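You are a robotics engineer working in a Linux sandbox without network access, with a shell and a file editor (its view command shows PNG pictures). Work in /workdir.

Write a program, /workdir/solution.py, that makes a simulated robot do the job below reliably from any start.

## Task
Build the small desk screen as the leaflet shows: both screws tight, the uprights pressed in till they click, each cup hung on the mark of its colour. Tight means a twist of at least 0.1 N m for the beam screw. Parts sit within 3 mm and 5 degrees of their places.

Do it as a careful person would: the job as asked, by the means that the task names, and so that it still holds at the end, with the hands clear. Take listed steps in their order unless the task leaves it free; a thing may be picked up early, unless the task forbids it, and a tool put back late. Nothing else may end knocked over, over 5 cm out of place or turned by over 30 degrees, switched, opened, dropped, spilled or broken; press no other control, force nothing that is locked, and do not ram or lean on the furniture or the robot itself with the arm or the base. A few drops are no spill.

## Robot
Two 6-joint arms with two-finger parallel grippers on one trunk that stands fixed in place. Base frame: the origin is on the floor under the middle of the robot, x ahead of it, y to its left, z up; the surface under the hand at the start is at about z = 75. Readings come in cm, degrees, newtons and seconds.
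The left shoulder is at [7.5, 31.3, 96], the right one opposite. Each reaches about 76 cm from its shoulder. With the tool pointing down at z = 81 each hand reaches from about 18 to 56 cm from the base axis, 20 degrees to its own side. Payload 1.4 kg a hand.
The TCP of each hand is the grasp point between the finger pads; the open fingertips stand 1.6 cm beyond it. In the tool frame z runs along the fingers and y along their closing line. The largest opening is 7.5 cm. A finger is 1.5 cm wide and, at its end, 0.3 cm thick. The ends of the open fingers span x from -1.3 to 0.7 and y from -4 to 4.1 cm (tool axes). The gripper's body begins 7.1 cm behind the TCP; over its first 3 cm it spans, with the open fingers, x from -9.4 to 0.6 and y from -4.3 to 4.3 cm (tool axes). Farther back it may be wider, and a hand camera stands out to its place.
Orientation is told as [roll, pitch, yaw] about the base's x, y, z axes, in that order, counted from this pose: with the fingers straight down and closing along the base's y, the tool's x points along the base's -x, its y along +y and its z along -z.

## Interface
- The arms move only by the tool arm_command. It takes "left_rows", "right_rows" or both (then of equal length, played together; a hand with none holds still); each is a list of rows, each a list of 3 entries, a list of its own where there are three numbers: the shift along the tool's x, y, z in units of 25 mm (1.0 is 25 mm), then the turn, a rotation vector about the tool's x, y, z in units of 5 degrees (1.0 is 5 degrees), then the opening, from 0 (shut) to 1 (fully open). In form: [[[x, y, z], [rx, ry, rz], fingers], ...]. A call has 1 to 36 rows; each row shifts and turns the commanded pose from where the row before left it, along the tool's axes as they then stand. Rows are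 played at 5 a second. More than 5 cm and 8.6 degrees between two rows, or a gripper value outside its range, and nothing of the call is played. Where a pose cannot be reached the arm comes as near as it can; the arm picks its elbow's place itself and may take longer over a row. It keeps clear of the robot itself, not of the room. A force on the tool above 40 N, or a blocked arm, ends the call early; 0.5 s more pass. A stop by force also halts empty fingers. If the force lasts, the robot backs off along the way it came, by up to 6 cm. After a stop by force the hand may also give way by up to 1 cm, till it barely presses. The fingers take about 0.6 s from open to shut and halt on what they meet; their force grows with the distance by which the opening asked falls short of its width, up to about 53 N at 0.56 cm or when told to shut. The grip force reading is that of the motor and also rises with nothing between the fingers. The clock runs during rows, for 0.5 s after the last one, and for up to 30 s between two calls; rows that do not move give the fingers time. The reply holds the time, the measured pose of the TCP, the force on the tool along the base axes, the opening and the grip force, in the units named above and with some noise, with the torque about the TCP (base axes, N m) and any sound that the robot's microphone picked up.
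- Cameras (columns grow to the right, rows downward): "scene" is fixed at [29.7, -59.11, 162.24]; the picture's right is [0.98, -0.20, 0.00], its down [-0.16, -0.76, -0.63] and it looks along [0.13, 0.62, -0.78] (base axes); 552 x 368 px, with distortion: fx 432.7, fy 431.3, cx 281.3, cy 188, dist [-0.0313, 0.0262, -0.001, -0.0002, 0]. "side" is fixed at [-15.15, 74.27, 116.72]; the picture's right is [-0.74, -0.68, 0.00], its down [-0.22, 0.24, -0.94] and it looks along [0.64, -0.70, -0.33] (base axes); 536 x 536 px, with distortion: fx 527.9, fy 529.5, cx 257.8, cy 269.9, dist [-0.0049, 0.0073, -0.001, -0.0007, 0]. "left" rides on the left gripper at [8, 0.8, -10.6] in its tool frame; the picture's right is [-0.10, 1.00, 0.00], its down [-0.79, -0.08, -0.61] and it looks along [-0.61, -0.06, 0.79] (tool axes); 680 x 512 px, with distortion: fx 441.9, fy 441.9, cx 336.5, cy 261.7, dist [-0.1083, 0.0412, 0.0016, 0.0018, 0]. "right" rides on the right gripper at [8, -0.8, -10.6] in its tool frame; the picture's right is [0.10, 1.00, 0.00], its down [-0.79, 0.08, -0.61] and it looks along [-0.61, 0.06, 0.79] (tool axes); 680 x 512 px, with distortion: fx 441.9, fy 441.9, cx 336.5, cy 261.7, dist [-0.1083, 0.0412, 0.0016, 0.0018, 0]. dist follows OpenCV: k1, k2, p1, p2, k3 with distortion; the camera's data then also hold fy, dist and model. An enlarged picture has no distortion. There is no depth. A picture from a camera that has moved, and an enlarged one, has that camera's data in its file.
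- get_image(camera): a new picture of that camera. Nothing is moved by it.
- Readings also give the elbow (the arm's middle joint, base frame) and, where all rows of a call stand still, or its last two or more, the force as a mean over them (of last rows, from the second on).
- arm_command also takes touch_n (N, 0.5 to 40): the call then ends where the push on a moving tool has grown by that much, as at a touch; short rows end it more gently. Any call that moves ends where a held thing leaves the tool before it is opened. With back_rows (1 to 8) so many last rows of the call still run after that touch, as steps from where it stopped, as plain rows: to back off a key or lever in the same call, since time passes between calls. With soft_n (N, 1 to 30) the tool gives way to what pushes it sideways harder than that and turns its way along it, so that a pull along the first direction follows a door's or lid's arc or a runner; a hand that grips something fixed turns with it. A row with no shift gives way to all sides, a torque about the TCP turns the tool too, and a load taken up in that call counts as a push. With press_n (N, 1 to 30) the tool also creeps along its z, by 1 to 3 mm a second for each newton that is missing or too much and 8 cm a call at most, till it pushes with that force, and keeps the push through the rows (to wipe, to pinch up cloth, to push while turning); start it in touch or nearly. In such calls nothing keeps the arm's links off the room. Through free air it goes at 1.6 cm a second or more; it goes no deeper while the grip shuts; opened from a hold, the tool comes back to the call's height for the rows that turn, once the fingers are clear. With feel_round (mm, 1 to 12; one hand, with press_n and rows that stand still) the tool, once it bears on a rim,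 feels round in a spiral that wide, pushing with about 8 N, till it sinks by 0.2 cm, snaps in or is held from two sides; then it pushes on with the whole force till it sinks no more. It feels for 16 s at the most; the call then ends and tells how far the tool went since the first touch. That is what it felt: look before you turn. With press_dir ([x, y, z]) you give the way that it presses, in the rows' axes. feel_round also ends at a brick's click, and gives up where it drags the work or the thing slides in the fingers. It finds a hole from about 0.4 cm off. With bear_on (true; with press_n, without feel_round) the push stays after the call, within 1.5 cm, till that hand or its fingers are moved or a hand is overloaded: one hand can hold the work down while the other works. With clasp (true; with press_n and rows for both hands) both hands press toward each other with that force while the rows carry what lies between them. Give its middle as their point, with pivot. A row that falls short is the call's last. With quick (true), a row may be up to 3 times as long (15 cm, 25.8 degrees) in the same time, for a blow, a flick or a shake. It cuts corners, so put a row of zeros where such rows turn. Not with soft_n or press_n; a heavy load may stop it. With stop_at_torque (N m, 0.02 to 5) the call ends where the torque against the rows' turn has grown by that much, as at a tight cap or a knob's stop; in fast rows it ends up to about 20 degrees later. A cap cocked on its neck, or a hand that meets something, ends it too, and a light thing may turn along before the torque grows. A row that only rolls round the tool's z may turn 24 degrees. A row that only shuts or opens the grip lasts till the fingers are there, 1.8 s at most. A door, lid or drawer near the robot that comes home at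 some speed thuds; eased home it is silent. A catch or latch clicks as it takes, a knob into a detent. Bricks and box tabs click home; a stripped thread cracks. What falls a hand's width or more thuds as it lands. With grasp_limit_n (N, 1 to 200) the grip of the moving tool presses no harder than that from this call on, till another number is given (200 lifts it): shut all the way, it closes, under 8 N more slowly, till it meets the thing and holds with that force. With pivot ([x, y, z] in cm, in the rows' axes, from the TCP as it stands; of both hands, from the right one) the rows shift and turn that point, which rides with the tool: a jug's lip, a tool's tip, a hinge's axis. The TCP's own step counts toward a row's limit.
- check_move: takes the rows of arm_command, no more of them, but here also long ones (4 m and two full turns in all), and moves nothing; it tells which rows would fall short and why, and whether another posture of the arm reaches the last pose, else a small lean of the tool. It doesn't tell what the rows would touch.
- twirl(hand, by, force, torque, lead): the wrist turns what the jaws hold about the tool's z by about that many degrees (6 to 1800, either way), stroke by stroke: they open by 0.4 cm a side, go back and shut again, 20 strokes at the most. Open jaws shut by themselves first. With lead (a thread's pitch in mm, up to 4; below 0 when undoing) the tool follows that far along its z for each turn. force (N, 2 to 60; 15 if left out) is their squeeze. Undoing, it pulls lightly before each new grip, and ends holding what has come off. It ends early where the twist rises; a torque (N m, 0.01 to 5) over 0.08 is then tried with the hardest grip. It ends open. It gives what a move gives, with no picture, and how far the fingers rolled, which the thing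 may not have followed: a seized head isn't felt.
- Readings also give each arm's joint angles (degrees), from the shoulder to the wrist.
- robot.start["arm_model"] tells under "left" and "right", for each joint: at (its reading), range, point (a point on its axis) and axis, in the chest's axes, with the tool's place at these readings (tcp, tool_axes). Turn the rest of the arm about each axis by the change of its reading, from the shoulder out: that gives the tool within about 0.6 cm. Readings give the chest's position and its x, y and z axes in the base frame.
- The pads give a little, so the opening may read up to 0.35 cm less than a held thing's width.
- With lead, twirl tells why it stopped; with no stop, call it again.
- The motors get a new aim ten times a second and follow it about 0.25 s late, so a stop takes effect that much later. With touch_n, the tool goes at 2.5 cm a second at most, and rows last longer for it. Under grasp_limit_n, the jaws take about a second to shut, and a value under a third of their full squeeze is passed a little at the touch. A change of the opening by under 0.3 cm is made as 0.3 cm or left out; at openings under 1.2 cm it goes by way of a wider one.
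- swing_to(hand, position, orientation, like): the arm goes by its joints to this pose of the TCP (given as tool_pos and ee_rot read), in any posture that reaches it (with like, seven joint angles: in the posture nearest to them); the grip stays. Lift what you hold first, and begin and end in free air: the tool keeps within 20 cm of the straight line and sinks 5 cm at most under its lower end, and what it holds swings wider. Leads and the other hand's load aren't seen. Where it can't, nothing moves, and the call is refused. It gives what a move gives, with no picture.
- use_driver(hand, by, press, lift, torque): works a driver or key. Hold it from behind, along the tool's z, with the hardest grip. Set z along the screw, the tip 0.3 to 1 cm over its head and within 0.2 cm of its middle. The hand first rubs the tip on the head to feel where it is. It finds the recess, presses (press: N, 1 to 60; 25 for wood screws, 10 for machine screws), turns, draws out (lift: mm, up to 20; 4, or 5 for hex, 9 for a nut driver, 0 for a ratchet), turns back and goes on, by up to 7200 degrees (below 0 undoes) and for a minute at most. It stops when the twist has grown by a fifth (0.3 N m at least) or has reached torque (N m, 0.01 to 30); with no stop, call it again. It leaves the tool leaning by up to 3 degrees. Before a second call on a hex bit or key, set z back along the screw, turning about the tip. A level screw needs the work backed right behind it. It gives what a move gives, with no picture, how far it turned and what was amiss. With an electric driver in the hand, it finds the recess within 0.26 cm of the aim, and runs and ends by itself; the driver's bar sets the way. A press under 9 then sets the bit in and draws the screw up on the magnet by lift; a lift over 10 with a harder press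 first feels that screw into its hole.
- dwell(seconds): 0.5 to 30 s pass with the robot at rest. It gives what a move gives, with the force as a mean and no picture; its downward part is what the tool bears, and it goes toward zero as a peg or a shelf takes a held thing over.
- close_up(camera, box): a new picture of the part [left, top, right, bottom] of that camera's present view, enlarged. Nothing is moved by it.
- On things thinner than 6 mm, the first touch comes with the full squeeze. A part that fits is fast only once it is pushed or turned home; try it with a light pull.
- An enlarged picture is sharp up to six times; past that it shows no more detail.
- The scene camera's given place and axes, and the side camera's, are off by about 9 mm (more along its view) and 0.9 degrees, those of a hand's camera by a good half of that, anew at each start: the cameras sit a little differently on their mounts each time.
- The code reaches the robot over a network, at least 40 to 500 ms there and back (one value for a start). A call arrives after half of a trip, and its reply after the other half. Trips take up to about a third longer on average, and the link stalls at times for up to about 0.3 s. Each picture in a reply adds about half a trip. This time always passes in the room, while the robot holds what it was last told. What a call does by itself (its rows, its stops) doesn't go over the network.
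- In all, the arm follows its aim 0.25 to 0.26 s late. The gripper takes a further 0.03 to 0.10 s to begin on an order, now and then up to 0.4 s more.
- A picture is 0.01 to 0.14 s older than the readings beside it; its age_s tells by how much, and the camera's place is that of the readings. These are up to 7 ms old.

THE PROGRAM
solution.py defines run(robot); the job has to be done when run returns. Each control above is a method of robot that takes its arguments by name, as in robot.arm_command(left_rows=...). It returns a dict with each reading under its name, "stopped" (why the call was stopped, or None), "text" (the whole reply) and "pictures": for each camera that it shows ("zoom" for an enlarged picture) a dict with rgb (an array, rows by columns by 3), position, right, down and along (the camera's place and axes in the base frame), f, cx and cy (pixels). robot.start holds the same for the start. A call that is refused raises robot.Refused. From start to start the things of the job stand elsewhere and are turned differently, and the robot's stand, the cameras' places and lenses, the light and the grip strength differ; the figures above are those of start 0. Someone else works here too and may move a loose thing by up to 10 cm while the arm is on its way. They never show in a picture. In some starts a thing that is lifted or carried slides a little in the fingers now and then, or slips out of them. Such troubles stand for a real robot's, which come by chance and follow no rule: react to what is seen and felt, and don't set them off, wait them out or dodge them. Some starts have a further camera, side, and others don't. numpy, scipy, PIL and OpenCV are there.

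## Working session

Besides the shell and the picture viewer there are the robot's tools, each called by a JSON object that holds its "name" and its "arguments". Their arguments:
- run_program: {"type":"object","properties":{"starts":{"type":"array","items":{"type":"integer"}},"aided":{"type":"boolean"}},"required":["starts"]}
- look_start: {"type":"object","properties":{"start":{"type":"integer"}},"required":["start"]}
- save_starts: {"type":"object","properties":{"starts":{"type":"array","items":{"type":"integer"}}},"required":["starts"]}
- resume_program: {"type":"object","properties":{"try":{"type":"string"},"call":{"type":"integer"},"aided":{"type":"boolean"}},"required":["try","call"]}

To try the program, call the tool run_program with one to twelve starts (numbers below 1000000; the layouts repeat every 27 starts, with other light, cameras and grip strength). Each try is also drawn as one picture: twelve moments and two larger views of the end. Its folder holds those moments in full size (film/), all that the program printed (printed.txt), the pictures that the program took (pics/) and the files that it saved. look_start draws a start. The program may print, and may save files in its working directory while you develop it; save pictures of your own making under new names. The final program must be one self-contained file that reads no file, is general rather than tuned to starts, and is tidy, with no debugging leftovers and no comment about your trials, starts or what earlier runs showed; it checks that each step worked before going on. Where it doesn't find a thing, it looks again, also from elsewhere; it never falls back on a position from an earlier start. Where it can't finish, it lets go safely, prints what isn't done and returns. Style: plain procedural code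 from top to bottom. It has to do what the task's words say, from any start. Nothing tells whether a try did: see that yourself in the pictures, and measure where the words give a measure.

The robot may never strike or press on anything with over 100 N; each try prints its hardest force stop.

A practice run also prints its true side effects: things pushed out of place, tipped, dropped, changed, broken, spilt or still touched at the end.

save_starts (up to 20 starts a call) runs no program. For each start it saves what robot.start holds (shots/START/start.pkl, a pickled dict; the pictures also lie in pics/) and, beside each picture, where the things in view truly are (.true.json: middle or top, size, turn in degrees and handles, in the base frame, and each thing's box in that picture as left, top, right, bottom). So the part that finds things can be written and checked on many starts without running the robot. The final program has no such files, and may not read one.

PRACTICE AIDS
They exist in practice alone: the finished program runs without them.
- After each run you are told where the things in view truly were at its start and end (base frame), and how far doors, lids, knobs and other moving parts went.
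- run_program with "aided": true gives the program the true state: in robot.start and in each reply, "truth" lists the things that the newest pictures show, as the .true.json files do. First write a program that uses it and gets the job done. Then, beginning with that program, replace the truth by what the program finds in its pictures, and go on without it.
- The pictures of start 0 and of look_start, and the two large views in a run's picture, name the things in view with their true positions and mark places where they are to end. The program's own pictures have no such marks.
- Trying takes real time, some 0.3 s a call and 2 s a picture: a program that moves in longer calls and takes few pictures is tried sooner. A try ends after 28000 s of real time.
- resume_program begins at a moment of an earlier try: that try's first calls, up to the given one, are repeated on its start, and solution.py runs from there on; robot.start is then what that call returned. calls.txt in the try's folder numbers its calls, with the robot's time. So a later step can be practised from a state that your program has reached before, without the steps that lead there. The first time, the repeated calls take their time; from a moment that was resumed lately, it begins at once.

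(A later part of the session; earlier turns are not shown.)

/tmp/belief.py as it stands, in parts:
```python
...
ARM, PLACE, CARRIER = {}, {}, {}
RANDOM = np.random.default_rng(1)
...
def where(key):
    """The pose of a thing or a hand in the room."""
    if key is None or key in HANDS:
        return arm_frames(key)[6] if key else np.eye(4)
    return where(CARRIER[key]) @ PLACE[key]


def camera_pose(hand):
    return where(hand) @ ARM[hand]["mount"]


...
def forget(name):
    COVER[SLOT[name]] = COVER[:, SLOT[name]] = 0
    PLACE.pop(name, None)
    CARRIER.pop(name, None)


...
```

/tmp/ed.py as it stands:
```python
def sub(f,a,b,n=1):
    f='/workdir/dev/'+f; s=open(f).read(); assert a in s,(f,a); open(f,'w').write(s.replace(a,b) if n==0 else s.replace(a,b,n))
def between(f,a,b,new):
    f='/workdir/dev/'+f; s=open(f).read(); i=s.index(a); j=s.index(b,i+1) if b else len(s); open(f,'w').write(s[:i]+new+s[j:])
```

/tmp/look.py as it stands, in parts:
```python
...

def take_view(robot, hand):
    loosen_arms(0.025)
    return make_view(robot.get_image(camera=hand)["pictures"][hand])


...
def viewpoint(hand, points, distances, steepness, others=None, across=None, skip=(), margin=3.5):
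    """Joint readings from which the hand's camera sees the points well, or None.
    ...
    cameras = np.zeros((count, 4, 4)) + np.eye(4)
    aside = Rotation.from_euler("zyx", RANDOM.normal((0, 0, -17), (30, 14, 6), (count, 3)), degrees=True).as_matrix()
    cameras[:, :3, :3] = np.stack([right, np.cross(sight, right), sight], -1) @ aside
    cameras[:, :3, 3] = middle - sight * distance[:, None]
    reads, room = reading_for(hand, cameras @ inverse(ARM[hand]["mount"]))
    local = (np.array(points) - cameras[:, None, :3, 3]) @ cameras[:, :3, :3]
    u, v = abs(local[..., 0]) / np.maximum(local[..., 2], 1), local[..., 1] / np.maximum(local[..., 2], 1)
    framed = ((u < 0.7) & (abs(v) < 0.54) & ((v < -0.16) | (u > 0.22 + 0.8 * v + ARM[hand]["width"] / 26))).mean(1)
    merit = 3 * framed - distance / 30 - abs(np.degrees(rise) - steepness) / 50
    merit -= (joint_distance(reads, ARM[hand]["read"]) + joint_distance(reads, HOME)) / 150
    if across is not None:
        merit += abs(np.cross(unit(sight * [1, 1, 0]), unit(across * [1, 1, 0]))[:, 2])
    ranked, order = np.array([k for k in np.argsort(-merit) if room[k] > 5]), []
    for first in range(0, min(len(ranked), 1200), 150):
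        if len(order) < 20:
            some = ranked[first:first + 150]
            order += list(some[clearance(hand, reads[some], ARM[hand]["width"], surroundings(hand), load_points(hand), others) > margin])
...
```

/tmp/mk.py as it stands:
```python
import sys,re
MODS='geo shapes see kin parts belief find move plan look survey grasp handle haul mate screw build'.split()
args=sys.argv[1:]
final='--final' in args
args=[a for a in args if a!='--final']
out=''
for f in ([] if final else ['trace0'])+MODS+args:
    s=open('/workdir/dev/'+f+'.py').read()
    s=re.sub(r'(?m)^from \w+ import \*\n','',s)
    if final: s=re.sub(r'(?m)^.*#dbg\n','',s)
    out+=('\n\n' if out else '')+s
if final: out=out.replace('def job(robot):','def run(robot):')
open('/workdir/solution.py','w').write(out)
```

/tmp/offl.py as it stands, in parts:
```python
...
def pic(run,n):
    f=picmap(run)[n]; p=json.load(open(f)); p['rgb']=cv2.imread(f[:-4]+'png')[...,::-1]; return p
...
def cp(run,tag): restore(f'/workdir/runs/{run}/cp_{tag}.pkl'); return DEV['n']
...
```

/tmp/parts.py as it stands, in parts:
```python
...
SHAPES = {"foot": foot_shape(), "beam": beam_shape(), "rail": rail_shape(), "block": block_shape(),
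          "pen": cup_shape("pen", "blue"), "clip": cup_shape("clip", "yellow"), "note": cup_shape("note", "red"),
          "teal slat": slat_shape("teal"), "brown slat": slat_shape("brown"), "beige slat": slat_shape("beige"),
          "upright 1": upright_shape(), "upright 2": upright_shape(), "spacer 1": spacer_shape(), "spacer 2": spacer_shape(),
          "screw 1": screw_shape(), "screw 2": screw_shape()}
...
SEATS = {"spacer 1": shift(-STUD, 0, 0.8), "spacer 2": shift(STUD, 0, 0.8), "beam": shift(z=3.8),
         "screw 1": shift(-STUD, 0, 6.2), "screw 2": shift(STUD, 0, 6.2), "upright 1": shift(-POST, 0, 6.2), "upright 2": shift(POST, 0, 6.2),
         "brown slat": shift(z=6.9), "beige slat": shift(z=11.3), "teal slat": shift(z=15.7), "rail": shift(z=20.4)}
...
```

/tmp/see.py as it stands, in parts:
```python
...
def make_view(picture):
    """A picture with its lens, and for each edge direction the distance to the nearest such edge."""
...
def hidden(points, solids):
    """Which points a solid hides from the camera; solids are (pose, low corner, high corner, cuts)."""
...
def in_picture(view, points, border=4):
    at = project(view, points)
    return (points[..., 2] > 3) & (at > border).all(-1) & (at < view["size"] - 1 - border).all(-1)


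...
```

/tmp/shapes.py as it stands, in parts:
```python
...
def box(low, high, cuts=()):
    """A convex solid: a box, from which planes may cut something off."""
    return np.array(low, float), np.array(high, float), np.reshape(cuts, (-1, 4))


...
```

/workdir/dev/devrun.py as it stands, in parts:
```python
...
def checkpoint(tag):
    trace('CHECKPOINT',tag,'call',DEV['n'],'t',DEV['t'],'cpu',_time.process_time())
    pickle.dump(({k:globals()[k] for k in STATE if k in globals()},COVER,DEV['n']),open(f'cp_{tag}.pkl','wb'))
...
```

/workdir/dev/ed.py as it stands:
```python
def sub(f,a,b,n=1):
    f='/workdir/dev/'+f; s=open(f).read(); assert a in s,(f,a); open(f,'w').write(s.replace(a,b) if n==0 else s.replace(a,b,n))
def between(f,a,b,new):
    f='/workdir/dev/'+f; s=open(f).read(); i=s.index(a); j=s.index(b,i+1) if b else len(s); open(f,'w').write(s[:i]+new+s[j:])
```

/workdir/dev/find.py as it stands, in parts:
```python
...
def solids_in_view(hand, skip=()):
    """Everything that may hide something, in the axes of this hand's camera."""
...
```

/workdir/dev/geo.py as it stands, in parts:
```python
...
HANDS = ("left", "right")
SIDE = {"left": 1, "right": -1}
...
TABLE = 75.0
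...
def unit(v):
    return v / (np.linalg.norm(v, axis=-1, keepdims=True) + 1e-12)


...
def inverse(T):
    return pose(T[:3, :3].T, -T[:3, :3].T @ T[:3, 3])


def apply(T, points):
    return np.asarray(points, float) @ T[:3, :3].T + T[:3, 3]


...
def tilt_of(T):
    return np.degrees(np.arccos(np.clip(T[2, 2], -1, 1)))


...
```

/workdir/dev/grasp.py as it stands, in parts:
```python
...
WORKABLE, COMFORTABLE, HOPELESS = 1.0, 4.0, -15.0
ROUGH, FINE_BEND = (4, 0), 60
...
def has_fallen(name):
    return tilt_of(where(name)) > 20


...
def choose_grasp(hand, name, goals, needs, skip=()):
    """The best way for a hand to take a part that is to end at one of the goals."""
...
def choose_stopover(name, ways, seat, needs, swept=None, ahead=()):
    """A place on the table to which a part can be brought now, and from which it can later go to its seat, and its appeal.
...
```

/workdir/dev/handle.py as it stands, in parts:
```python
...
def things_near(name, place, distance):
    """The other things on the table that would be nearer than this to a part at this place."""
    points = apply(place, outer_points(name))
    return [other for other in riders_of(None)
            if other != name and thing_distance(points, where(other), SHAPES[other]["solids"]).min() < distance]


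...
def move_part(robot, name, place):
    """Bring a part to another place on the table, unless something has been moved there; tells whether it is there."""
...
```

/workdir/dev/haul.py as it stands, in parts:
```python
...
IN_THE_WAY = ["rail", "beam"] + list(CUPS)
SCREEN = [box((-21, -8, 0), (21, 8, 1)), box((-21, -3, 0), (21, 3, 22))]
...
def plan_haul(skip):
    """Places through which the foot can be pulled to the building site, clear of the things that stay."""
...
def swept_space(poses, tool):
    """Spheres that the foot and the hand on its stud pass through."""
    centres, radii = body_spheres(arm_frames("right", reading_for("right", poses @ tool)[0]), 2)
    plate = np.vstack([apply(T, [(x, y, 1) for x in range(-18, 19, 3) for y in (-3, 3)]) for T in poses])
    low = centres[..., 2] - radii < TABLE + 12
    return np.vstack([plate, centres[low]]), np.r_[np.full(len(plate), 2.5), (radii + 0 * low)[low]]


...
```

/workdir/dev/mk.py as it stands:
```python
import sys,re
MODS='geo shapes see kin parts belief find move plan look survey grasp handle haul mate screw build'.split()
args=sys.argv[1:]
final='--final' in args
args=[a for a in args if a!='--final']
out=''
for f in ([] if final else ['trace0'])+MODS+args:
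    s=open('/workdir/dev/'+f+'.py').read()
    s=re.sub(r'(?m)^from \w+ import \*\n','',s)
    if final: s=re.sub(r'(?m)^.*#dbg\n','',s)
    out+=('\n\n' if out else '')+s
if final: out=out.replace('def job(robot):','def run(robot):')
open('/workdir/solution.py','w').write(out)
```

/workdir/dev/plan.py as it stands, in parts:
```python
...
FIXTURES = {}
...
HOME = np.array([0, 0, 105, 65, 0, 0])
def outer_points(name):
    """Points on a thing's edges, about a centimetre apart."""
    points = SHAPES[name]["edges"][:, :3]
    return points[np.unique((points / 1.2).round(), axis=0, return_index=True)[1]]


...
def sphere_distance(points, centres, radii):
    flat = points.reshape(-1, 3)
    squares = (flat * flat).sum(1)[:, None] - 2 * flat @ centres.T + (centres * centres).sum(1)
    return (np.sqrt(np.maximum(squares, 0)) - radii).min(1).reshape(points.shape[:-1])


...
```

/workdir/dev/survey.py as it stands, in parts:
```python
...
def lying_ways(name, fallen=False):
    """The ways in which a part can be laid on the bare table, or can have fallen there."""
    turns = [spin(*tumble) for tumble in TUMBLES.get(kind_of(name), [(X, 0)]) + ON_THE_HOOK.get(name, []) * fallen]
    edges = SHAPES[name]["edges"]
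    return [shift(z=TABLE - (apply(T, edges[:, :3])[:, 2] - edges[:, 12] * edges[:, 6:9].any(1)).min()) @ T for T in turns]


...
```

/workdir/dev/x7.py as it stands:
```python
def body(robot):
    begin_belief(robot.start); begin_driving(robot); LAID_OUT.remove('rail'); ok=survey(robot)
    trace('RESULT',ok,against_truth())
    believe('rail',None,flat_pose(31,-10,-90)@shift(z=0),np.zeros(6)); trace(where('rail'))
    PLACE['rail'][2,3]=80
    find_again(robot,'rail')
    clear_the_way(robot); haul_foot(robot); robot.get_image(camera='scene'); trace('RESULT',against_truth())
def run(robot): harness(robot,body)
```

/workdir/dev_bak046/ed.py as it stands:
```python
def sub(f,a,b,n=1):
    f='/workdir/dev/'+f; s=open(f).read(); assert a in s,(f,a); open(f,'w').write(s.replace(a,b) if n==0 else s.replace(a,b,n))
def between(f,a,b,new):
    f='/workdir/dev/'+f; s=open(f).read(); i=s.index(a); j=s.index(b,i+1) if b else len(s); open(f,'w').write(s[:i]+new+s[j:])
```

View /workdir/runs/052_start91/film.png

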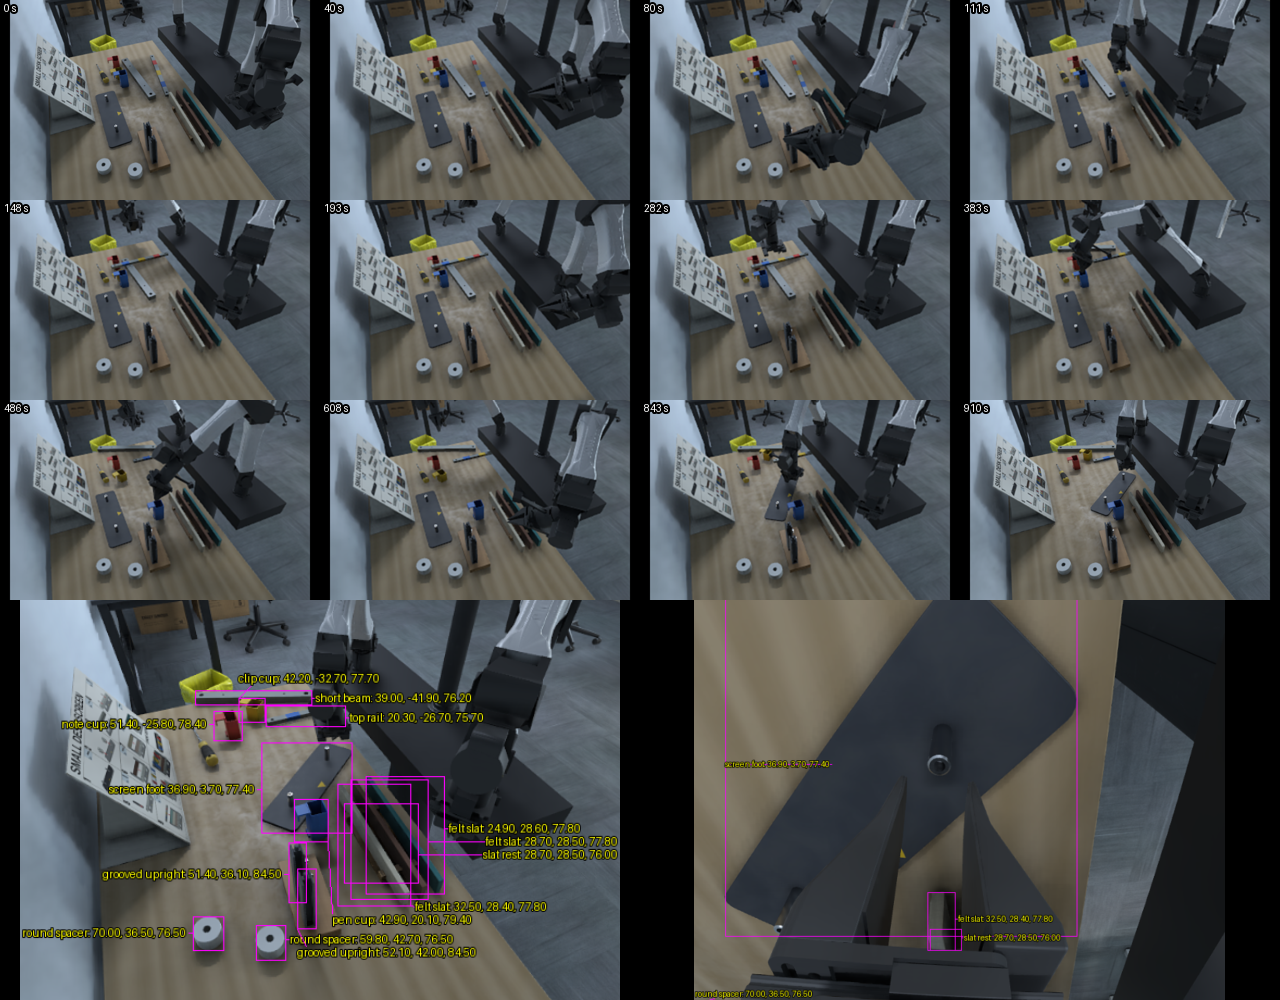

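```bash
cd /workdir && grep -vE "follow|viewpoint|likely|SHOW|fingers|discover|REPLY|travel|settle|pulse|track|  way|margin" runs/052_start91/trace.txt | cut -c1-230 | sed -n 32,100p; grep -E "follow \w+ (block|upright)" runs/052_start91/trace.txt | head -30
```

```text
  is there note 0.78
  is there rail 0.00
  is there rail 0.00
FIND AGAIN rail [35.84 -23.93 76.76]
FOUND rail False
ROLL (beam note rail)
  grasp left clip appeal -498.03 -153.71 -231.01 at [0.00 -1.34 3.70] lean 40.00 5.00 elbow (13.58 13.58)
  grasp right clip appeal 7.50 8.00 8.00 at [0.00 -1.34 4.70] lean 10.00 5.00 elbow (107.77 104.29)
  is there clip 0.94
  is there clip 0.93
  gripped clip 4.95 5.00 [-0.06 0.02 -0.10 -0.44 -0.26 0.19]
  in hand clip [0.01 0.01 -0.11 -0.03 -0.28 0.04] 4.95
  is there clip 0.91
CHECKPOINT parked_clip call 234 t 721.20 cpu 153.54
  haul plan [39.42 0.88 -151.64] 0.33 3.52
  grasp right foot appeal 5.75 8.00 8.00 at [10.07 -0.20 2.76] lean 45.00 1.20 elbow (90.21 90.21)
  is there foot 0.90
  is there foot 0.89
  gripped foot 1.16 1.20 [-0.08 0.01 -0.05 0.06 0.04 0.04]
  haul [60.86 11.61] -93.57 force 10.81 slip [0.22 0.04 -0.13 6.10 -3.68 6.00] 1.16
  haul [59.73 11.54] -96.98 force 11.67 slip [0.23 0.01 -0.14 4.13 -2.46 4.48] 1.16
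  haul [58.75 11.40] -99.42 force 12.27 slip [0.27 0.02 -0.18 3.83 -2.57 4.07] 1.19
  haul [56.99 11.03] -103.44 force 12.74 slip [0.36 0.02 -0.22 4.36 -2.35 4.55] 1.19
  haul [56.02 10.77] -105.55 force 13.08 slip [0.40 -0.00 -0.26 2.91 -2.09 2.84] 1.16
  is there foot 0.97
  haul plan [39.70 0.84 -146.47] 1.51 1.85
  grasp right foot appeal 6.75 8.00 8.00 at [10.09 -0.26 2.97] lean 25.00 1.20 elbow (96.33 96.33)
  is there foot 0.96
  is there foot 0.98
  gripped foot 1.16 1.20 [-0.01 0.00 0.09 0.26 -0.13 -0.08]
  haul [55.69 10.72] -105.71 force 12.05 slip [0.08 -0.02 0.04 2.08 -5.63 5.86] 1.16
  haul [54.44 10.28] -107.61 force 14.25 slip [0.19 0.00 -0.01 2.40 -4.61 6.33] 1.16
  haul [53.16 9.74] -109.60 force 15.53 slip [0.28 0.00 -0.03 1.72 -3.95 5.17] 1.19
  haul [52.09 9.28] -111.18 force 16.36 slip [0.35 -0.00 -0.04 1.26 -3.08 4.01] 1.19
  haul [50.11 8.48] -112.92 force 16.64 slip [0.61 0.04 -0.06 2.15 -2.58 4.99] 1.19
  haul [48.34 7.91] -114.90 force 16.85 slip [0.72 0.03 -0.05 1.66 -2.26 4.35] 1.19
  haul [48.09 7.79] -115.44 force 16.62 slip [0.73 -0.01 -0.07 0.26 -1.08 2.03] 1.19
  is there foot 0.97
  haul plan [38.57 0.96 -145.18] 1.12 2.28
  grasp right foot appeal 8.00 8.00 8.00 at [10.15 0.26 2.95] lean 0.00 1.20 elbow (101.86 101.86)
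  is there foot 0.94
  is there foot 0.89
  gripped foot 1.16 1.20 [-0.02 0.01 0.08 -0.07 0.08 -0.10]
  haul [47.40 6.68] -117.88 force 11.51 slip [0.03 0.02 0.18 3.75 -0.75 -0.72] 1.25
  haul [46.51 5.77] -119.78 force 13.26 slip [0.08 0.01 0.22 2.70 -1.05 -0.41] 1.22
  haul [45.00 4.39] -121.86 force 14.36 slip [0.17 -0.00 0.32 2.01 -0.64 -0.39] 1.22
  haul [44.18 3.59] -123.02 force 14.79 slip [0.22 -0.01 0.37 1.17 -0.65 -0.82] 1.19
  is there foot 0.94
  haul plan [39.06 1.76 -140.83] 0.21 2.99
  grasp right foot appeal 8.00 8.00 8.00 at [10.15 0.26 2.95] lean 0.00 1.20 elbow (110.23 110.23)
  is there foot 0.91
  is there foot 0.92
  gripped foot 1.16 1.20 [0.06 -0.00 0.08 -0.30 0.13 -0.08]
  haul [42.78 3.61] -125.44 force 11.32 slip [0.01 0.05 0.08 3.27 -0.20 4.48] 1.25
  haul [40.97 3.08] -129.86 force 12.82 slip [0.07 0.04 0.13 2.36 -0.29 2.55] 1.22
  haul [38.78 2.78] -134.17 force 13.46 slip [0.01 0.02 0.17 1.40 0.04 1.58] 1.19
  is there foot 0.90
  haul plan [37.68 3.38 -143.99] 2.82 2.07
  grasp right foot appeal 8.00 8.00 8.00 at [10.23 0.19 2.95] lean 0.00 1.20 elbow (105.33 105.33)
  is there foot 0.85
  is there foot 0.85
  gripped foot 1.16 1.20 [-0.10 -0.07 -0.02 0.24 -0.43 -0.05]
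  haul [37.29 3.42] -138.76 force 9.52 slip [-0.09 0.07 0.13 0.27 1.26 4.37] 1.19
  is there foot 0.92
  haul plan [37.77 4.33 -143.17] 7.03 1.69
RESULT ((foot [0.61 -0.29 0.02] -0.03 0) (beam [0.70 -0.34 0.01] -0.42 0) (pen [0.70 -0.22 -0.01] -0.12 0) (clip [0.75 -0.33 -0.01] 0.06 0) (spacer 1 [0.67 -0.25 -0.00] -0.00 0) (note [0.75 -0.31 -0.00] 0.29 0) (beige slat [0.68 -
END calls 345 t 908.30 cpu 176.08
   follow right block 35 0.95 0.28 [0.00 -0.01 -0.01 0.01 0.00 -0.00] 
   follow left block 57 1.00 0.08 [-0.00 0.00 0.00 0.00 -0.01 0.02] 
   follow left block 315 0.86 4.03 [-0.03 -0.16 -0.15 -0.28 0.10 0.04] 
   follow left block 31 1.00 0.51 [0.01 -0.01 -0.01 -0.01 0.01 -0.02] 
   follow right block 8 0.77 0.03 [0.00 0.00 -0.01 -0.00 0.00 0.00] REJECT
   follow left block 428 0.75 1.53 [-0.02 0.01 0.01 -0.01 -0.04 -0.02] 
   follow right block 17 0.91 0.11 [0.00 0.00 -0.01 -0.00 0.00 0.00] 
   follow left block 56 0.98 0.43 [0.00 -0.01 -0.02 -0.01 -0.01 0.01] 
   follow left block 121 0.81 0.13 [-0.00 -0.01 0.00 -0.00 -0.00 0.03] 
   follow left block 306 0.90 0.35 [-0.00 -0.01 -0.00 0.00 -0.04 0.02] 
   follow left block 437 0.73 1.19 [-0.02 0.02 0.00 -0.02 -0.03 -0.01] 
   follow left block 382 0.86 0.24 [0.00 0.00 0.00 -0.01 -0.02 0.02] 
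   follow left block 353 0.88 1.17 [-0.00 0.02 -0.01 0.01 0.06 0.00] 
   follow left block 268 0.80 0.72 [-0.02 0.01 0.01 0.01 -0.00 -0.01] 
```

```bash
cd /workdir/dev && cat > t61.py <<'E'
import ed
ed.between('haul.py','def set_aside','def stud_of','''def is_in_the_way(name, swept):
    """Whether a part lies among the swept spheres, or has slipped onto another thing and leans on it."""
    leans = tilt_of(where(name)) > 2 and things_near(name, where(name), 0.3)
    return leans or sphere_distance(apply(where(name), outer_points(name)), *swept).min() < 1.2


def clear_the_way(robot):
    """Set aside the parts that lie where the foot has to pass; one that slips is taken up again before the next."""
    poses = np.vstack([where("foot")[None], plan_haul(IN_THE_WAY)])
    swept = swept_space(poses, choose_grasp("right", "foot", poses[-1:], (0, 0), IN_THE_WAY)["tool"])
    for name, _ in product(2 * IN_THE_WAY, range(3)):
        if name in PLACE and is_in_the_way(name, swept):
            place, worth = choose_stopover(name, lying_ways(name)[:1], poses[-1] @ SEATS[name], (3, FINE_BEND), swept, [(poses[-1], SCREEN)])
            if worth > HOPELESS or place is not None and has_fallen(name):
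                move_part(robot, name, place)
            checkpoint("parked_" + name)  #dbg


''')
E
python3 t61.py; sed -i 's/clear_the_way(robot); haul_foot(robot);/clear_the_way(robot);/' x7.py; python3 mk.py devrun x7
```

```text
(no output)
```

{"name": "resume_program", "arguments": {"try": "046_start91", "call": 60, "aided": true}}

```text
start 91: the program ran to its end; ended at 600 s after 206 calls; force stops 0; side effects: none; picture: runs/053_start91/film.png
truly, at the start (base frame, cm): screen foot middle [61.5, 12.0, 77.4], turned -90.0 degrees; round spacer middle [70.0, 36.5, 76.5], turned -168.0 degrees; round spacer middle [59.8, 42.7, 76.5], turned -166.0 degrees; short beam middle [42.2, -10.3, 76.2], turned -84.0 degrees; felt slat middle [28.7, 28.5, 77.8], turned -91.0 degrees; felt slat middle [32.5, 28.4, 77.8], turned -91.0 degrees; felt slat middle [24.9, 28.6, 77.8], turned -91.0 degrees; top rail middle [29.6, -9.2, 75.7], turned -98.0 degrees; pen cup middle [51.4, -7.8, 79.4], turned -93.0 degrees; clip cup middle [51.9, -15.7, 77.7], turned -92.0 degrees; note cup middle [51.4, -25.3, 78.4], turned -98.0 degrees; grooved upright middle [52.2, 42.0, 84.5], turned -93.0 degrees; beam screw middle [48.4, 28.7, 77.2], turned 177.0 degrees; grooved upright middle [51.8, 36.0, 84.5], turned -93.0 degrees; slat rest middle [28.7, 28.5, 76.0], turned -91.0 degrees; fittings block middle [50.3, 35.8, 76.1], turned -93.0 degrees
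truly, at the end (base frame, cm): screen foot middle [61.5, 12.0, 77.4], turned -90.0 degrees; round spacer middle [70.0, 36.5, 76.5], turned -168.0 degrees; round spacer middle [59.8, 42.7, 76.5], turned -166.0 degrees; short beam middle [43.9, 53.4, 76.2], turned 4.0 degrees; felt slat middle [28.7, 28.5, 77.8], turned -91.0 degrees; felt slat middle [32.5, 28.4, 77.8], turned -91.0 degrees; felt slat middle [24.9, 28.6, 77.8], turned -91.0 degrees; top rail middle [37.5, -36.5, 75.7], turned 147.0 degrees; pen cup middle [39.8, -22.4, 79.4], turned -126.0 degrees; clip cup middle [51.3, -12.8, 77.7], turned -74.0 degrees; note cup middle [51.4, -25.8, 78.4], turned -93.0 degrees; grooved upright middle [52.2, 42.0, 84.5], turned -93.0 degrees; grooved upright middle [51.8, 36.0, 84.5], turned -93.0 degrees; cross screwdriver middle [59.8, -22.8, 76.5], turned -83.0 degrees; slat rest middle [28.7, 28.5, 76.0], turned -91.0 degrees; fittings block middle [50.3, 35.8, 76.1], turned -93.0 degrees
```

```bash
cd /workdir && grep -vE "follow|viewpoint|likely|SHOW|fingers|discover|REPLY|travel|settle|pulse|track|  way|margin" runs/053_start91/trace.txt | cut -c1-200 | sed -n 2,100p
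```

```text
[0.00 1.00 0.00 31.00 -1.00 0.00 0.00 -10.00 0.00 0.00 1.00 75.00 0.00 0.00 0.00 1.00]
FIND AGAIN rail [31.00 -10.00 80.00]
FOUND rail True [36.05 -24.09 76.72] 6.01 ((foot [0.97 -0.46 -0.01] -0.06 0) (beam [0.87 -0.46 -0.01] 0.05 0) (pen [0.91 -0.48 0.01] 0.38 0) (note [0.94 -0.43 -0.00] 0.08 0) (spacer 1 [0.97 -0.46 -0.0
  haul plan [39.43 1.14 -151.07] 0.33 3.59
  grasp right foot appeal 3.06 8.00 5.31 at [10.07 -0.20 2.76] lean 45.00 1.20 elbow (102.47 102.47)
  stopover rail [38.60 -36.94 75.00] 146.27 appeal 6.33 8.00 6.33 cost 0.71 428
  is there beam 1.00
ROLL (beam)
  grasp left rail appeal -708.35 -334.67 -236.56 at [6.00 0.00 2.04] lean 30.00 2.20 elbow (13.45 13.45)
  grasp right rail appeal 8.00 8.00 8.00 at [0.00 0.00 1.90] lean 0.00 2.20 elbow (106.86 104.46)
  is there rail 1.00
  is there rail 0.98
  gripped rail 2.15 2.20 [-0.13 -0.02 -0.06 0.03 -0.12 -0.18]
  in hand rail [0.17 -0.03 -0.07 -0.04 -0.14 -0.40] 2.15
  is there rail 1.00
CHECKPOINT parked_rail call 128 t 431.20 cpu 76.52
  stopover beam [45.02 53.19 75.00] 3.75 appeal 6.33 6.33 8.00 cost 2.13 126
  is there beige slat 1.00
  is there spacer 2 0.91
ROLL (beige slat brown slat spacer 2 teal slat block)
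  grasp left beam appeal 6.33 8.00 8.00 at [0.00 0.00 2.15] lean 25.00 4.00 elbow (96.02 93.75)
  grasp right beam appeal -4291.55 0.94 -2126.28 at [2.00 0.00 2.14] lean 30.00 4.00 elbow (13.33 13.33)
  is there beam 1.00
  is there beam 0.96
  gripped beam 3.99 4.00 [-0.03 0.03 -0.03 -0.01 -0.14 -0.00]
  in hand beam [-0.02 0.05 -0.02 -0.02 -0.34 0.10] 3.99
  is there beam 1.00
CHECKPOINT parked_beam call 168 t 523.70 cpu 85.44
  stopover pen [40.96 -22.79 75.00] -125.76 appeal 6.00 7.50 6.00 cost 0.70 2500
  is there note 0.80
  is there clip 0.79
ROLL (note clip)
  grasp left pen appeal 6.00 8.00 8.00 at [0.00 -1.34 7.20] lean 40.00 4.60 elbow (43.33 36.22)
  grasp right pen appeal 7.50 8.00 8.00 at [0.00 -1.34 7.20] lean 10.00 4.60 elbow (109.96 105.57)
  is there pen 0.94
  is there pen 0.91
  gripped pen 4.55 4.60 [-0.04 0.02 -0.03 0.07 -0.67 -0.05]
  in hand pen [-0.06 -0.08 -0.09 -0.54 0.15 0.03] 4.55
  is there pen 0.91
CHECKPOINT parked_pen call 205 t 599.20 cpu 95.72
RESULT ((foot [1.07 -0.40 -0.01] -0.01 0) (beam [1.03 -0.30 -0.00] -0.21 0) (pen [1.06 -0.34 -0.01] 0.38 0) (note [1.09 -0.38 -0.01] 0.27 0) (spacer 1 [1.05 -0.39 -0.00] 0.00 0) (clip [1.10 -0.29 -0.0
END calls 206 t 599.20 cpu 95.78
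```

View /workdir/runs/053_start91/film.png

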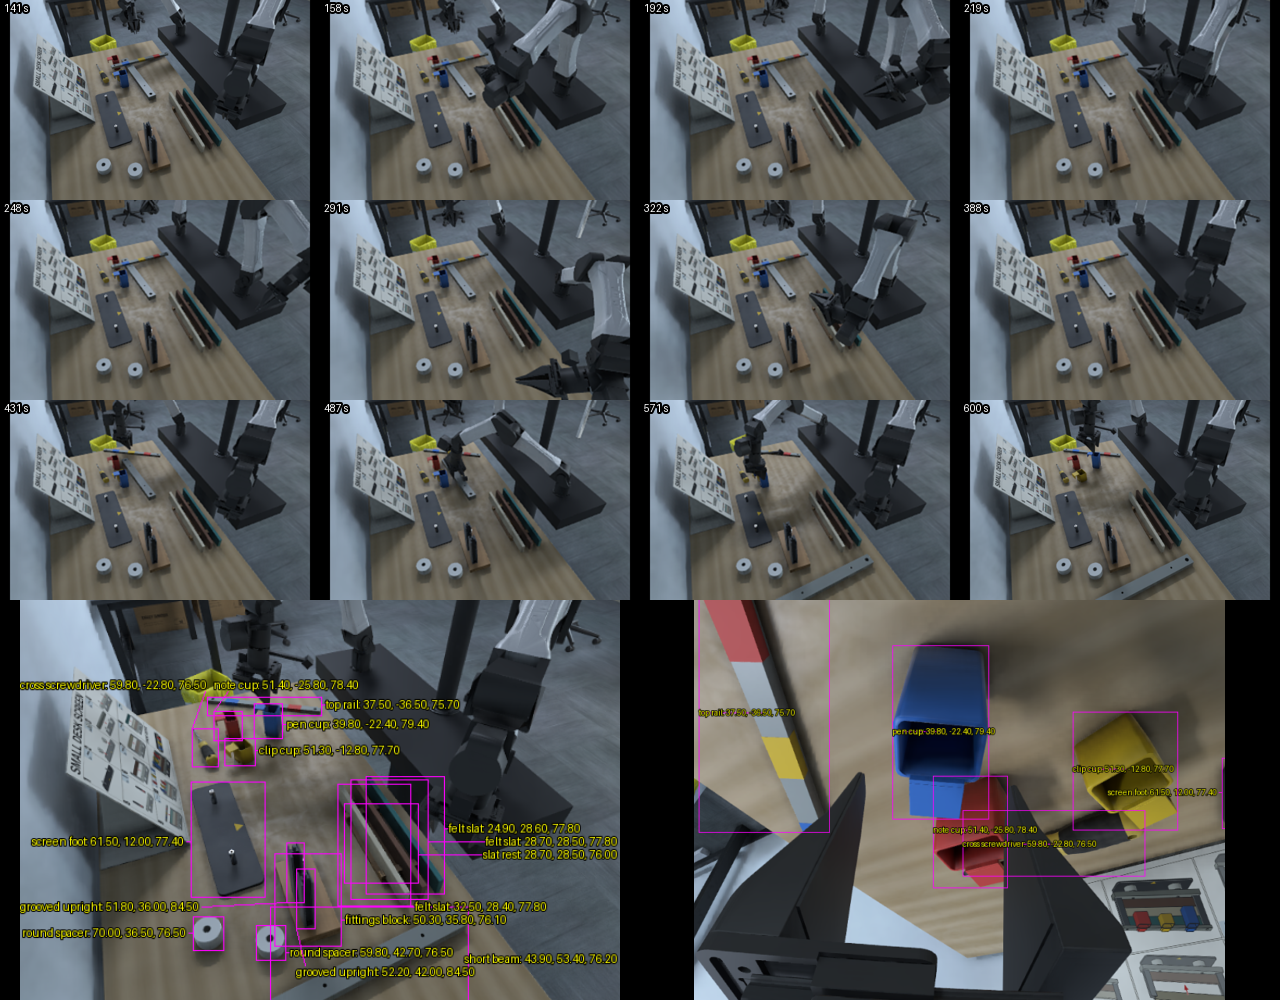

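```bash
cd /workdir && grep -E "discover|SHOW|BELIED|UNCONF|RESULT" runs/053_start91/trace.txt | cut -c1-150 | awk '/RESULT/{exit} {print}' | grep -vE "merit 0\.[0-4]" | head -90
```

```text
   discover foot [60.57 11.29] -91.30 0.00 201 share 0.99 colour 0.97 True 1.12 merit 0.99
   discover foot [60.50 11.63] 88.54 0.00 201 share 0.96 colour 0.07 True 1.24 merit 0.55
   discover beam [41.93 -11.22] 94.69 0.00 110 share 0.96 colour 0.40 True 0.30 merit 0.87
   discover beam [41.54 -5.07] 94.33 0.00 93 share 0.76 colour 0.39 False 0.74 merit 0.67
   discover beam [41.80 -8.51] -85.41 0.00 110 share 0.94 colour 0.12 True 9.13 merit 0.58
   discover pen [51.16 -8.48] -91.16 0.00 106 share 0.89 colour 0.74 True 0.32 merit 0.89
   discover note [49.43 -24.07] 12.44 0.00 51 share 0.65 colour 0.53 False 6.44 merit 0.65
   discover teal slat [26.56 28.33] -96.12 0.00 33 share 1.00 colour 1.00 False 1.59 merit 1.00
   discover teal slat [25.04 28.36] 90.15 0.00 33 share 1.00 colour 1.00 False 1.24 merit 1.00
   discover beige slat [36.23 -21.58] 1.47 0.00 129 share 0.62 colour 0.52 True 1.11 merit 0.62
   discover brown slat [29.32 28.28] -91.94 0.00 46 share 0.95 colour 0.98 False 0.12 merit 0.95
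   discover brown slat [31.81 27.66] -101.69 0.00 46 share 0.95 colour 0.98 False 14.19 merit 0.95
   discover brown slat [27.18 28.25] -83.78 0.00 33 share 1.00 colour 0.00 False 7.35 merit 0.50
  SHOW 11 left 1 t 158.70
   discover clip [51.25 -13.79] -70.89 0.00 95 share 0.70 colour 0.71 True 1.63 merit 0.70
   discover note [51.18 -26.54] -93.13 0.00 102 share 0.75 colour 0.66 True 1.17 merit 0.75
   discover note [48.27 -27.51] 110.42 0.00 134 share 0.51 colour 0.90 True 0.09 merit 0.51
   discover note [49.91 -25.13] -3.13 0.00 99 share 0.52 colour 0.68 True 3.35 merit 0.52
   discover teal slat [25.77 27.74] 88.71 0.00 49 share 0.92 colour 0.97 False 0.41 merit 0.92
   discover teal slat [25.77 25.96] 88.62 0.00 49 share 0.84 colour 0.93 False 3.52 merit 0.84
   discover teal slat [25.64 23.17] -90.29 0.00 49 share 0.84 colour 0.98 False 14.26 merit 0.84
   discover beige slat [33.24 23.67] -92.15 0.00 40 share 0.95 colour 0.92 False 9.47 merit 0.95
   discover beige slat [33.44 27.23] 87.95 0.00 40 share 0.95 colour 0.94 False 0.70 merit 0.95
   discover beige slat [33.50 29.72] 88.39 0.00 40 share 1.00 colour 0.94 False 1.21 merit 1.00
   discover brown slat [29.62 25.86] 87.91 0.00 37 share 0.94 colour 0.96 False 2.32 merit 0.94
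   discover brown slat [29.52 23.96] -91.79 0.00 37 share 0.94 colour 0.98 False 7.61 merit 0.94
   discover spacer 2 [51.18 -21.10] 62.10 0.00 33 share 0.52 colour 0.55 True 0.03 merit 0.52
   discover group [51.35 34.64] -96.85 0.00 97 share 0.60 colour 0.89 False 0.15 merit 0.60
  SHOW 14 right 1 t 169.90
   discover teal slat [25.63 28.40] -91.63 0.00 74 share 0.95 colour 1.00 False 0.03 merit 0.95
   discover teal slat [28.26 28.24] -100.96 0.00 78 share 0.99 colour 0.01 False 6.51 merit 0.51
   discover beige slat [33.23 27.71] 88.26 0.00 78 share 0.77 colour 0.99 False 0.19 merit 0.77
   discover beige slat [32.81 15.51] -91.77 0.00 101 share 0.68 colour 0.47 True 0.03 merit 0.66
   discover beige slat [32.78 13.56] -91.52 0.00 105 share 0.59 colour 0.40 True 0.96 merit 0.53
   discover brown slat [29.38 27.81] 88.57 0.00 78 share 0.99 colour 1.00 False 0.26 merit 0.99
   discover spacer 1 [70.60 36.09] 167.53 0.00 43 share 0.95 colour 0.90 True 0.05 merit 0.95
   discover spacer 1 [60.69 42.48] 33.93 0.00 40 share 0.72 colour 0.85 True 0.05 merit 0.72
   discover spacer 2 [60.68 42.49] 27.81 0.00 40 share 0.77 colour 0.89 True 0.05 merit 0.77
   discover group [50.99 35.62] -93.83 0.00 416 share 0.76 colour 0.89 True 0.07 merit 0.76
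  SHOW 17 left 1 t 178.50
   discover clip [51.52 -13.39] -71.17 0.00 94 share 0.77 colour 0.67 True 0.82 merit 0.77
   discover clip [50.32 -15.22] -177.03 0.00 95 share 0.58 colour 0.76 True 1.75 merit 0.58
   discover clip [52.41 -13.05] 109.91 0.00 97 share 0.55 colour 0.67 True 0.90 merit 0.55
   discover clip [48.98 -14.26] 108.83 0.00 96 share 0.50 colour 0.81 True 0.52 merit 0.50
   discover teal slat [25.57 27.95] -91.57 0.00 50 share 0.99 colour 0.99 False 0.14 merit 0.99
   discover teal slat [27.89 27.74] 79.41 0.00 61 share 0.97 colour 0.02 False 8.07 merit 0.50
   discover beige slat [33.11 27.31] -91.67 0.00 49 share 0.86 colour 0.99 False 0.58 merit 0.86
   discover beige slat [33.11 25.76] -91.96 0.00 49 share 0.90 colour 0.99 False 4.30 merit 0.90
   discover beige slat [33.23 30.23] -91.95 0.00 49 share 0.91 colour 0.98 False 2.80 merit 0.91
   discover brown slat [29.40 28.29] -92.23 0.00 61 share 0.97 colour 0.99 False 0.04 merit 0.97
   discover brown slat [29.25 25.46] 88.66 0.00 61 share 0.95 colour 0.99 False 5.48 merit 0.95
  SHOW 20 right 1 t 185.90
   discover teal slat [25.68 28.43] -92.18 0.00 71 share 0.99 colour 0.99 False 0.12 merit 0.99
   discover teal slat [24.95 10.46] 87.47 0.00 91 share 0.55 colour 0.61 False 6.77 merit 0.55
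   discover beige slat [33.17 28.16] 88.45 0.00 178 share 0.94 colour 1.00 True 0.18 merit 0.94
   discover brown slat [29.36 28.33] 88.58 0.00 144 share 0.97 colour 1.00 True 0.21 merit 0.97
  SHOW 23 left 1 t 193.10
   discover teal slat [25.60 28.55] -91.55 0.00 154 share 1.00 colour 1.00 False 0.09 merit 1.00
   discover teal slat [25.77 34.30] -91.41 0.00 130 share 0.82 colour 1.00 False 0.01 merit 0.82
   discover teal slat [25.33 15.39] 88.76 0.00 184 share 0.68 colour 0.79 False 7.65 merit 0.68
   discover spacer 2 [60.46 42.52] -123.16 0.00 22 share 0.97 colour 1.00 False 0.03 merit 0.97
  SHOW 26 left 1 t 199.50
   discover teal slat [25.69 29.05] -91.67 0.00 180 share 0.96 colour 1.00 False 0.77 merit 0.96
   discover teal slat [25.63 26.02] 88.59 0.00 180 share 0.96 colour 1.00 False 9.60 merit 0.96
  SHOW 29 left 1 t 206.60
   discover spacer 2 [60.75 42.54] -8.87 0.00 42 share 0.90 colour 0.88 True 0.01 merit 0.90
  SHOW 32 left 1 t 213.70
   discover teal slat [25.93 28.60] -92.18 0.00 27 share 1.00 colour 1.00 False 0.18 merit 1.00
   discover teal slat [24.23 29.10] 94.84 0.00 27 share 1.00 colour 1.00 False 6.72 merit 1.00
  SHOW 35 left 1 t 219.90
   discover teal slat [25.66 22.81] 89.58 0.00 33 share 0.56 colour 0.99 False 0.05 merit 0.56
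   discover teal slat [25.63 24.48] -91.09 0.00 43 share 0.78 colour 1.00 False 7.90 merit 0.78
   discover teal slat [25.68 27.63] 88.89 0.00 41 share 0.73 colour 0.99 False 0.54 merit 0.73
  SHOW 38 right 1 t 225.20
   discover teal slat [25.84 28.47] 88.43 0.00 62 share 0.97 colour 1.00 False 0.01 merit 0.97
   discover teal slat [25.10 9.36] -93.02 0.00 78 share 0.66 colour 0.88 False 0.20 merit 0.66
   discover teal slat [27.28 29.68] 82.52 0.00 60 share 0.89 colour 1.00 False 7.14 merit 0.89
  SHOW 41 left 1 t 230.70
   discover teal slat [25.99 27.69] 87.66 0.00 29 share 1.00 colour 0.97 False 0.39 merit 1.00
   discover teal slat [25.93 25.90] 87.75 0.00 29 share 1.00 colour 0.97 False 3.60 merit 1.00
   discover teal slat [25.62 22.42] -90.80 0.00 35 share 0.66 colour 0.96 False 0.42 merit 0.66
  SHOW 44 right 1 t 235.70
   discover teal slat [25.80 30.15] 88.39 0.00 102 share 0.98 colour 1.00 False 5.51 merit 0.98
   discover teal slat [25.82 28.56] -91.98 0.00 102 share 0.98 colour 1.00 False 0.07 merit 0.98
  SHOW 47 left 1 t 242.20
   discover teal slat [25.81 28.51] -91.76 0.00 189 share 0.94 colour 1.00 True 0.06 merit 0.94
   discover teal slat [25.71 26.65] 88.47 0.00 189 share 0.94 colour 1.00 True 4.91 merit 0.94
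  SHOW 50 left 1 t 248.60
  SHOW 53 left 1 t 253.60
  SHOW 56 left 1 t 261.50
```

```bash
cd /workdir && grep -E "discover|SHOW|BELIED|UNCONF|RESULT" runs/053_start91/trace.txt | cut -c1-150 | awk '/RESULT/{exit} {print}' | grep -vE "merit 0\.[0-4]" | tail -n +88; for f in runs/04[2-4]*/trace.txt runs/051*/trace.txt; do awk '/CHECKPOINT survey|RESULT/{exit} /SHOW/{n++} END{printf "%d ", n}' $f; done; echo; grep -E "viewpoint|SHOW" runs/053_start91/trace.txt | sed -n 11,18p | cut -c1-150
```

```text
  SHOW 50 left 1 t 248.60
  SHOW 53 left 1 t 253.60
  SHOW 56 left 1 t 261.50
5 8 6 6 6 13 7 7 6 7 8 6 5 5 6 6 5 14 6 6 7 15 5 8 7 16 6 5 6 7 7 6 5 5 5 6 6 6 8 7 6 6 8 6 6 8 5 5 
  viewpoint left [25.17 29.69 78.21] 22 [21.79 40.81 110.46] -0.27 0.58
  SHOW 26 left 1 t 199.50
  viewpoint left [25.06 27.79 78.24] 20 [19.82 49.12 112.07] -0.17 0.62
  SHOW 29 left 1 t 206.60
  viewpoint left [60.79 42.13 75.99] 30 [39.10 53.63 116.16] 0.63 1.00
  SHOW 32 left 1 t 213.70
  viewpoint left [58.00 5.00 77.00] 30 [34.42 35.55 117.75] 0.50 0.89
  SHOW 35 left 1 t 219.90
```

```bash
cd /workdir && for f in runs/04[2-4]*/trace.txt; do n=$(awk '/CHECKPOINT survey|RESULT/{exit} /SHOW/{n++} END{printf "%d", n}' $f); if [ $n -gt 10 ]; then echo == $f; awk '/CHECKPOINT survey/{exit} /SHOW/{n++} n>=5 && /discover|SHOW/{print}' $f | grep -vE "merit 0\.[0-5]" | cut -c1-130 | awk '/SHOW/{print s; s=""; next} {if(s=="") s=$0}'; fi; done
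```

```text
== runs/042_start45/trace.txt

   discover beam [42.23 -19.86] -90.84 0.00 250 share 0.98 colour 0.97 True 0.19 merit 0.98
   discover spacer 2 [63.20 44.95] 113.69 0.00 45 share 0.68 colour 0.81 True 0.09 merit 0.68


   discover spacer 2 [63.46 44.41] -130.18 0.00 20 share 0.88 colour 0.89 False 0.35 merit 0.88


   discover spacer 2 [63.39 44.84] 1.20 0.00 55 share 0.81 colour 0.88 True 0.02 merit 0.81
== runs/043_start64/trace.txt

   discover note [51.17 -25.86] -95.64 0.00 178 share 0.86 colour 0.36 True 0.73 merit 0.74
   discover teal slat [25.07 28.32] -91.40 0.00 149 share 1.00 colour 1.00 False 0.12 merit 1.00
   discover teal slat [25.11 29.44] 87.98 0.00 190 share 0.98 colour 1.00 False 3.03 merit 0.98
   discover spacer 2 [60.14 42.19] 4.73 0.00 54 share 0.90 colour 0.72 True 0.02 merit 0.90
   discover teal slat [25.49 28.23] 87.28 0.00 40 share 0.86 colour 0.98 False 0.34 merit 0.86
   discover teal slat [25.13 25.34] -91.83 0.00 23 share 0.91 colour 0.97 False 2.65 merit 0.91
   discover teal slat [24.82 19.55] -91.73 0.00 132 share 0.93 colour 1.00 False 0.04 merit 0.93
   discover teal slat [24.64 25.04] -89.19 0.00 25 share 0.86 colour 0.99 False 4.95 merit 0.86
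   discover teal slat [25.04 28.08] 88.39 0.00 92 share 1.00 colour 0.99 True 0.01 merit 1.00
== runs/043_start68/trace.txt

   discover teal slat [29.09 27.98] -84.65 0.00 196 share 0.98 colour 1.00 False 0.13 merit 0.98
   discover teal slat [28.94 28.50] 95.22 0.00 104 share 0.99 colour 1.00 False 0.68 merit 0.99
   discover teal slat [29.79 16.81] 94.25 0.00 37 share 0.86 colour 1.00 False 0.17 merit 0.86

   discover teal slat [30.21 24.84] -89.95 0.00 23 share 1.00 colour 0.97 False 6.85 merit 1.00
   discover teal slat [29.66 19.72] 95.10 0.00 110 share 0.80 colour 0.87 False 1.44 merit 0.80

   discover teal slat [28.80 29.12] -84.62 0.00 140 share 0.99 colour 1.00 False 2.53 merit 0.99
   discover teal slat [29.00 27.61] 95.51 0.00 157 share 0.99 colour 1.00 False 0.15 merit 0.99
   discover teal slat [28.97 27.98] 95.26 0.00 221 share 0.97 colour 0.99 True 0.07 merit 0.97
== runs/044_start72/trace.txt

   discover rail [33.28 -17.29] -99.32 0.00 311 share 0.93 colour 0.99 True 0.18 merit 0.93
   discover teal slat [30.43 26.90] 101.41 0.00 135 share 1.00 colour 0.96 True 0.51 merit 1.00

   discover brown slat [34.39 27.84] -77.61 0.00 236 share 0.94 colour 0.14 True 0.66 merit 0.60
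   discover beige slat [37.87 28.88] 101.54 0.00 211 share 0.92 colour 0.26 False 0.29 merit 0.70
   discover beige slat [37.79 28.98] -78.57 0.00 192 share 0.95 colour 0.83 False 0.30 merit 0.95


   discover beige slat [37.92 28.74] -78.45 0.00 93 share 0.97 colour 0.37 False 0.07 merit 0.85
   discover beige slat [38.61 26.22] 99.69 0.00 40 share 0.93 colour 0.25 False 7.76 merit 0.70
   discover beige slat [37.89 28.99] -78.88 0.00 188 share 0.92 colour 0.94 True 0.20 merit 0.92
```

```bash
cd /workdir/dev && cat > t63.py <<'E'
from offl import *
n=cp('043_start64','survey')
view=make_view(pic('043_start64',11))
FIXTURES["unseen"]=(np.eye(4),[box((24,-55,TABLE),(80,60,93))]); FIXTURES.pop('rest',None)
for h in HANDS: ARM[h]['width']=0.5
ARM['right']['read']=HOME+[35*SIDE['right'],0,0,0,0,0]
name='teal slat'; place=where(name); forget(name); r0=ARM['left']['read'].copy()
def plain(goal):
    ARM['left']['read']=goal
    T=inverse(camera_pose('left'))@place; solids=solids_in_view('left',[name]); out=[]
    for colour,spots,_ in SHAPES[name]['patches']:
        points=apply(T,spots); a=in_picture(view,points,8); b=~hidden(points,solids)
        out.append((round(a.mean(),1),round(b.mean(),1),(a&b).mean()>0.7 and unit(points.mean(0))@camera_pose('left')[2,:3]<-0.5))
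    ARM['left']['read']=r0
    return out
for variant in (0,1,2):
    ok=0
    for k in range(12):
        pts=1.15*outer_points(name) if variant==0 else 1.1*np.vstack([s for _,s,_ in SHAPES[name]['patches']])
        pts=apply(place,pts)
        g=viewpoint('left',pts[RANDOM.integers(len(pts),size=24)],(22,55) if variant<2 else (30,60),55,margin=2.2)
        p=plain(g); ok+=all(x[2] for x in p)
        if k<5: print(variant,[(float(a),float(b),bool(c)) for a,b,c in p])
    print(variant,ok,'of 12')
E
OMP_NUM_THREADS=1 python3 t63.py; grep -n "def patch" -A6 shapes.py; grep -n "def outer_points" -A6 *.py | head -10
```

```text
0 [(1.0, 1.0, True), (1.0, 1.0, True), (1.0, 1.0, True)]
0 [(1.0, 0.7, False), (1.0, 1.0, True), (1.0, 0.0, False)]
0 [(0.6, 1.0, False), (0.0, 1.0, False), (1.0, 1.0, True)]
0 [(1.0, 0.6, False), (1.0, 1.0, True), (1.0, 0.0, False)]
0 [(0.9, 1.0, True), (0.2, 1.0, False), (1.0, 1.0, True)]
0 4 of 12
1 [(1.0, 0.6, False), (1.0, 1.0, True), (1.0, 0.0, False)]
1 [(0.7, 1.0, False), (0.0, 1.0, False), (1.0, 1.0, True)]
1 [(1.0, 0.7, False), (1.0, 1.0, True), (1.0, 0.0, False)]
1 [(1.0, 0.6, False), (1.0, 1.0, True), (1.0, 0.0, False)]
1 [(1.0, 1.0, True), (1.0, 1.0, True), (1.0, 1.0, True)]
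1 3 of 12
2 [(1.0, 0.9, True), (1.0, 1.0, True), (1.0, 0.0, False)]
2 [(1.0, 0.6, False), (1.0, 1.0, True), (1.0, 0.0, False)]
2 [(1.0, 1.0, True), (1.0, 1.0, True), (1.0, 1.0, True)]
2 [(1.0, 1.0, True), (1.0, 1.0, True), (1.0, 1.0, True)]
2 [(0.3, 1.0, False), (0.0, 1.0, False), (1.0, 1.0, True)]
2 5 of 12
85:def patch(colour, low, high, weight=1.0):
86-    """Points spread through a box that should all show one colour."""
87-    spread = (np.arange(1, 17)[:, None] * [0.618034, 0.414214, 0.732051]) % 1
88-    return colour, np.array(low) + spread * (np.array(high) - low), weight
89-
90-
91-def shape(solids, edges, patches=(), period=360):
plan.py:9:def outer_points(name):
plan.py-10-    """Points on a thing's edges, about a centimetre apart."""
plan.py-11-    points = SHAPES[name]["edges"][:, :3]
plan.py-12-    return points[np.unique((points / 1.2).round(), axis=0, return_index=True)[1]]
plan.py-13-
plan.py-14-
plan.py-15-def thing_distance(points, T, solids):
```

```bash
cd /workdir/dev && cp look.py /tmp/look_bak.py && python3 - <<'E'
import ed
ed.sub('look.py','merit = 3 * framed - distance / 30','merit = 3 * framed + BONUS[0] * (framed == 1) - distance / 30')
ed.sub('look.py','def take_view','BONUS=[0]\ndef take_view')
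E
sed -i 's/^for variant in (0,1,2):/for variant,bonus in ((0,1),(0,2),(1,2)):\n    BONUS[0]=bonus/' t63.py; sed -i 's/if k<5: print.*/pass/' t63.py; OMP_NUM_THREADS=1 python3 t63.py; cp /tmp/look_bak.py look.py
```

```text
0 4 of 12
0 6 of 12
1 5 of 12
```

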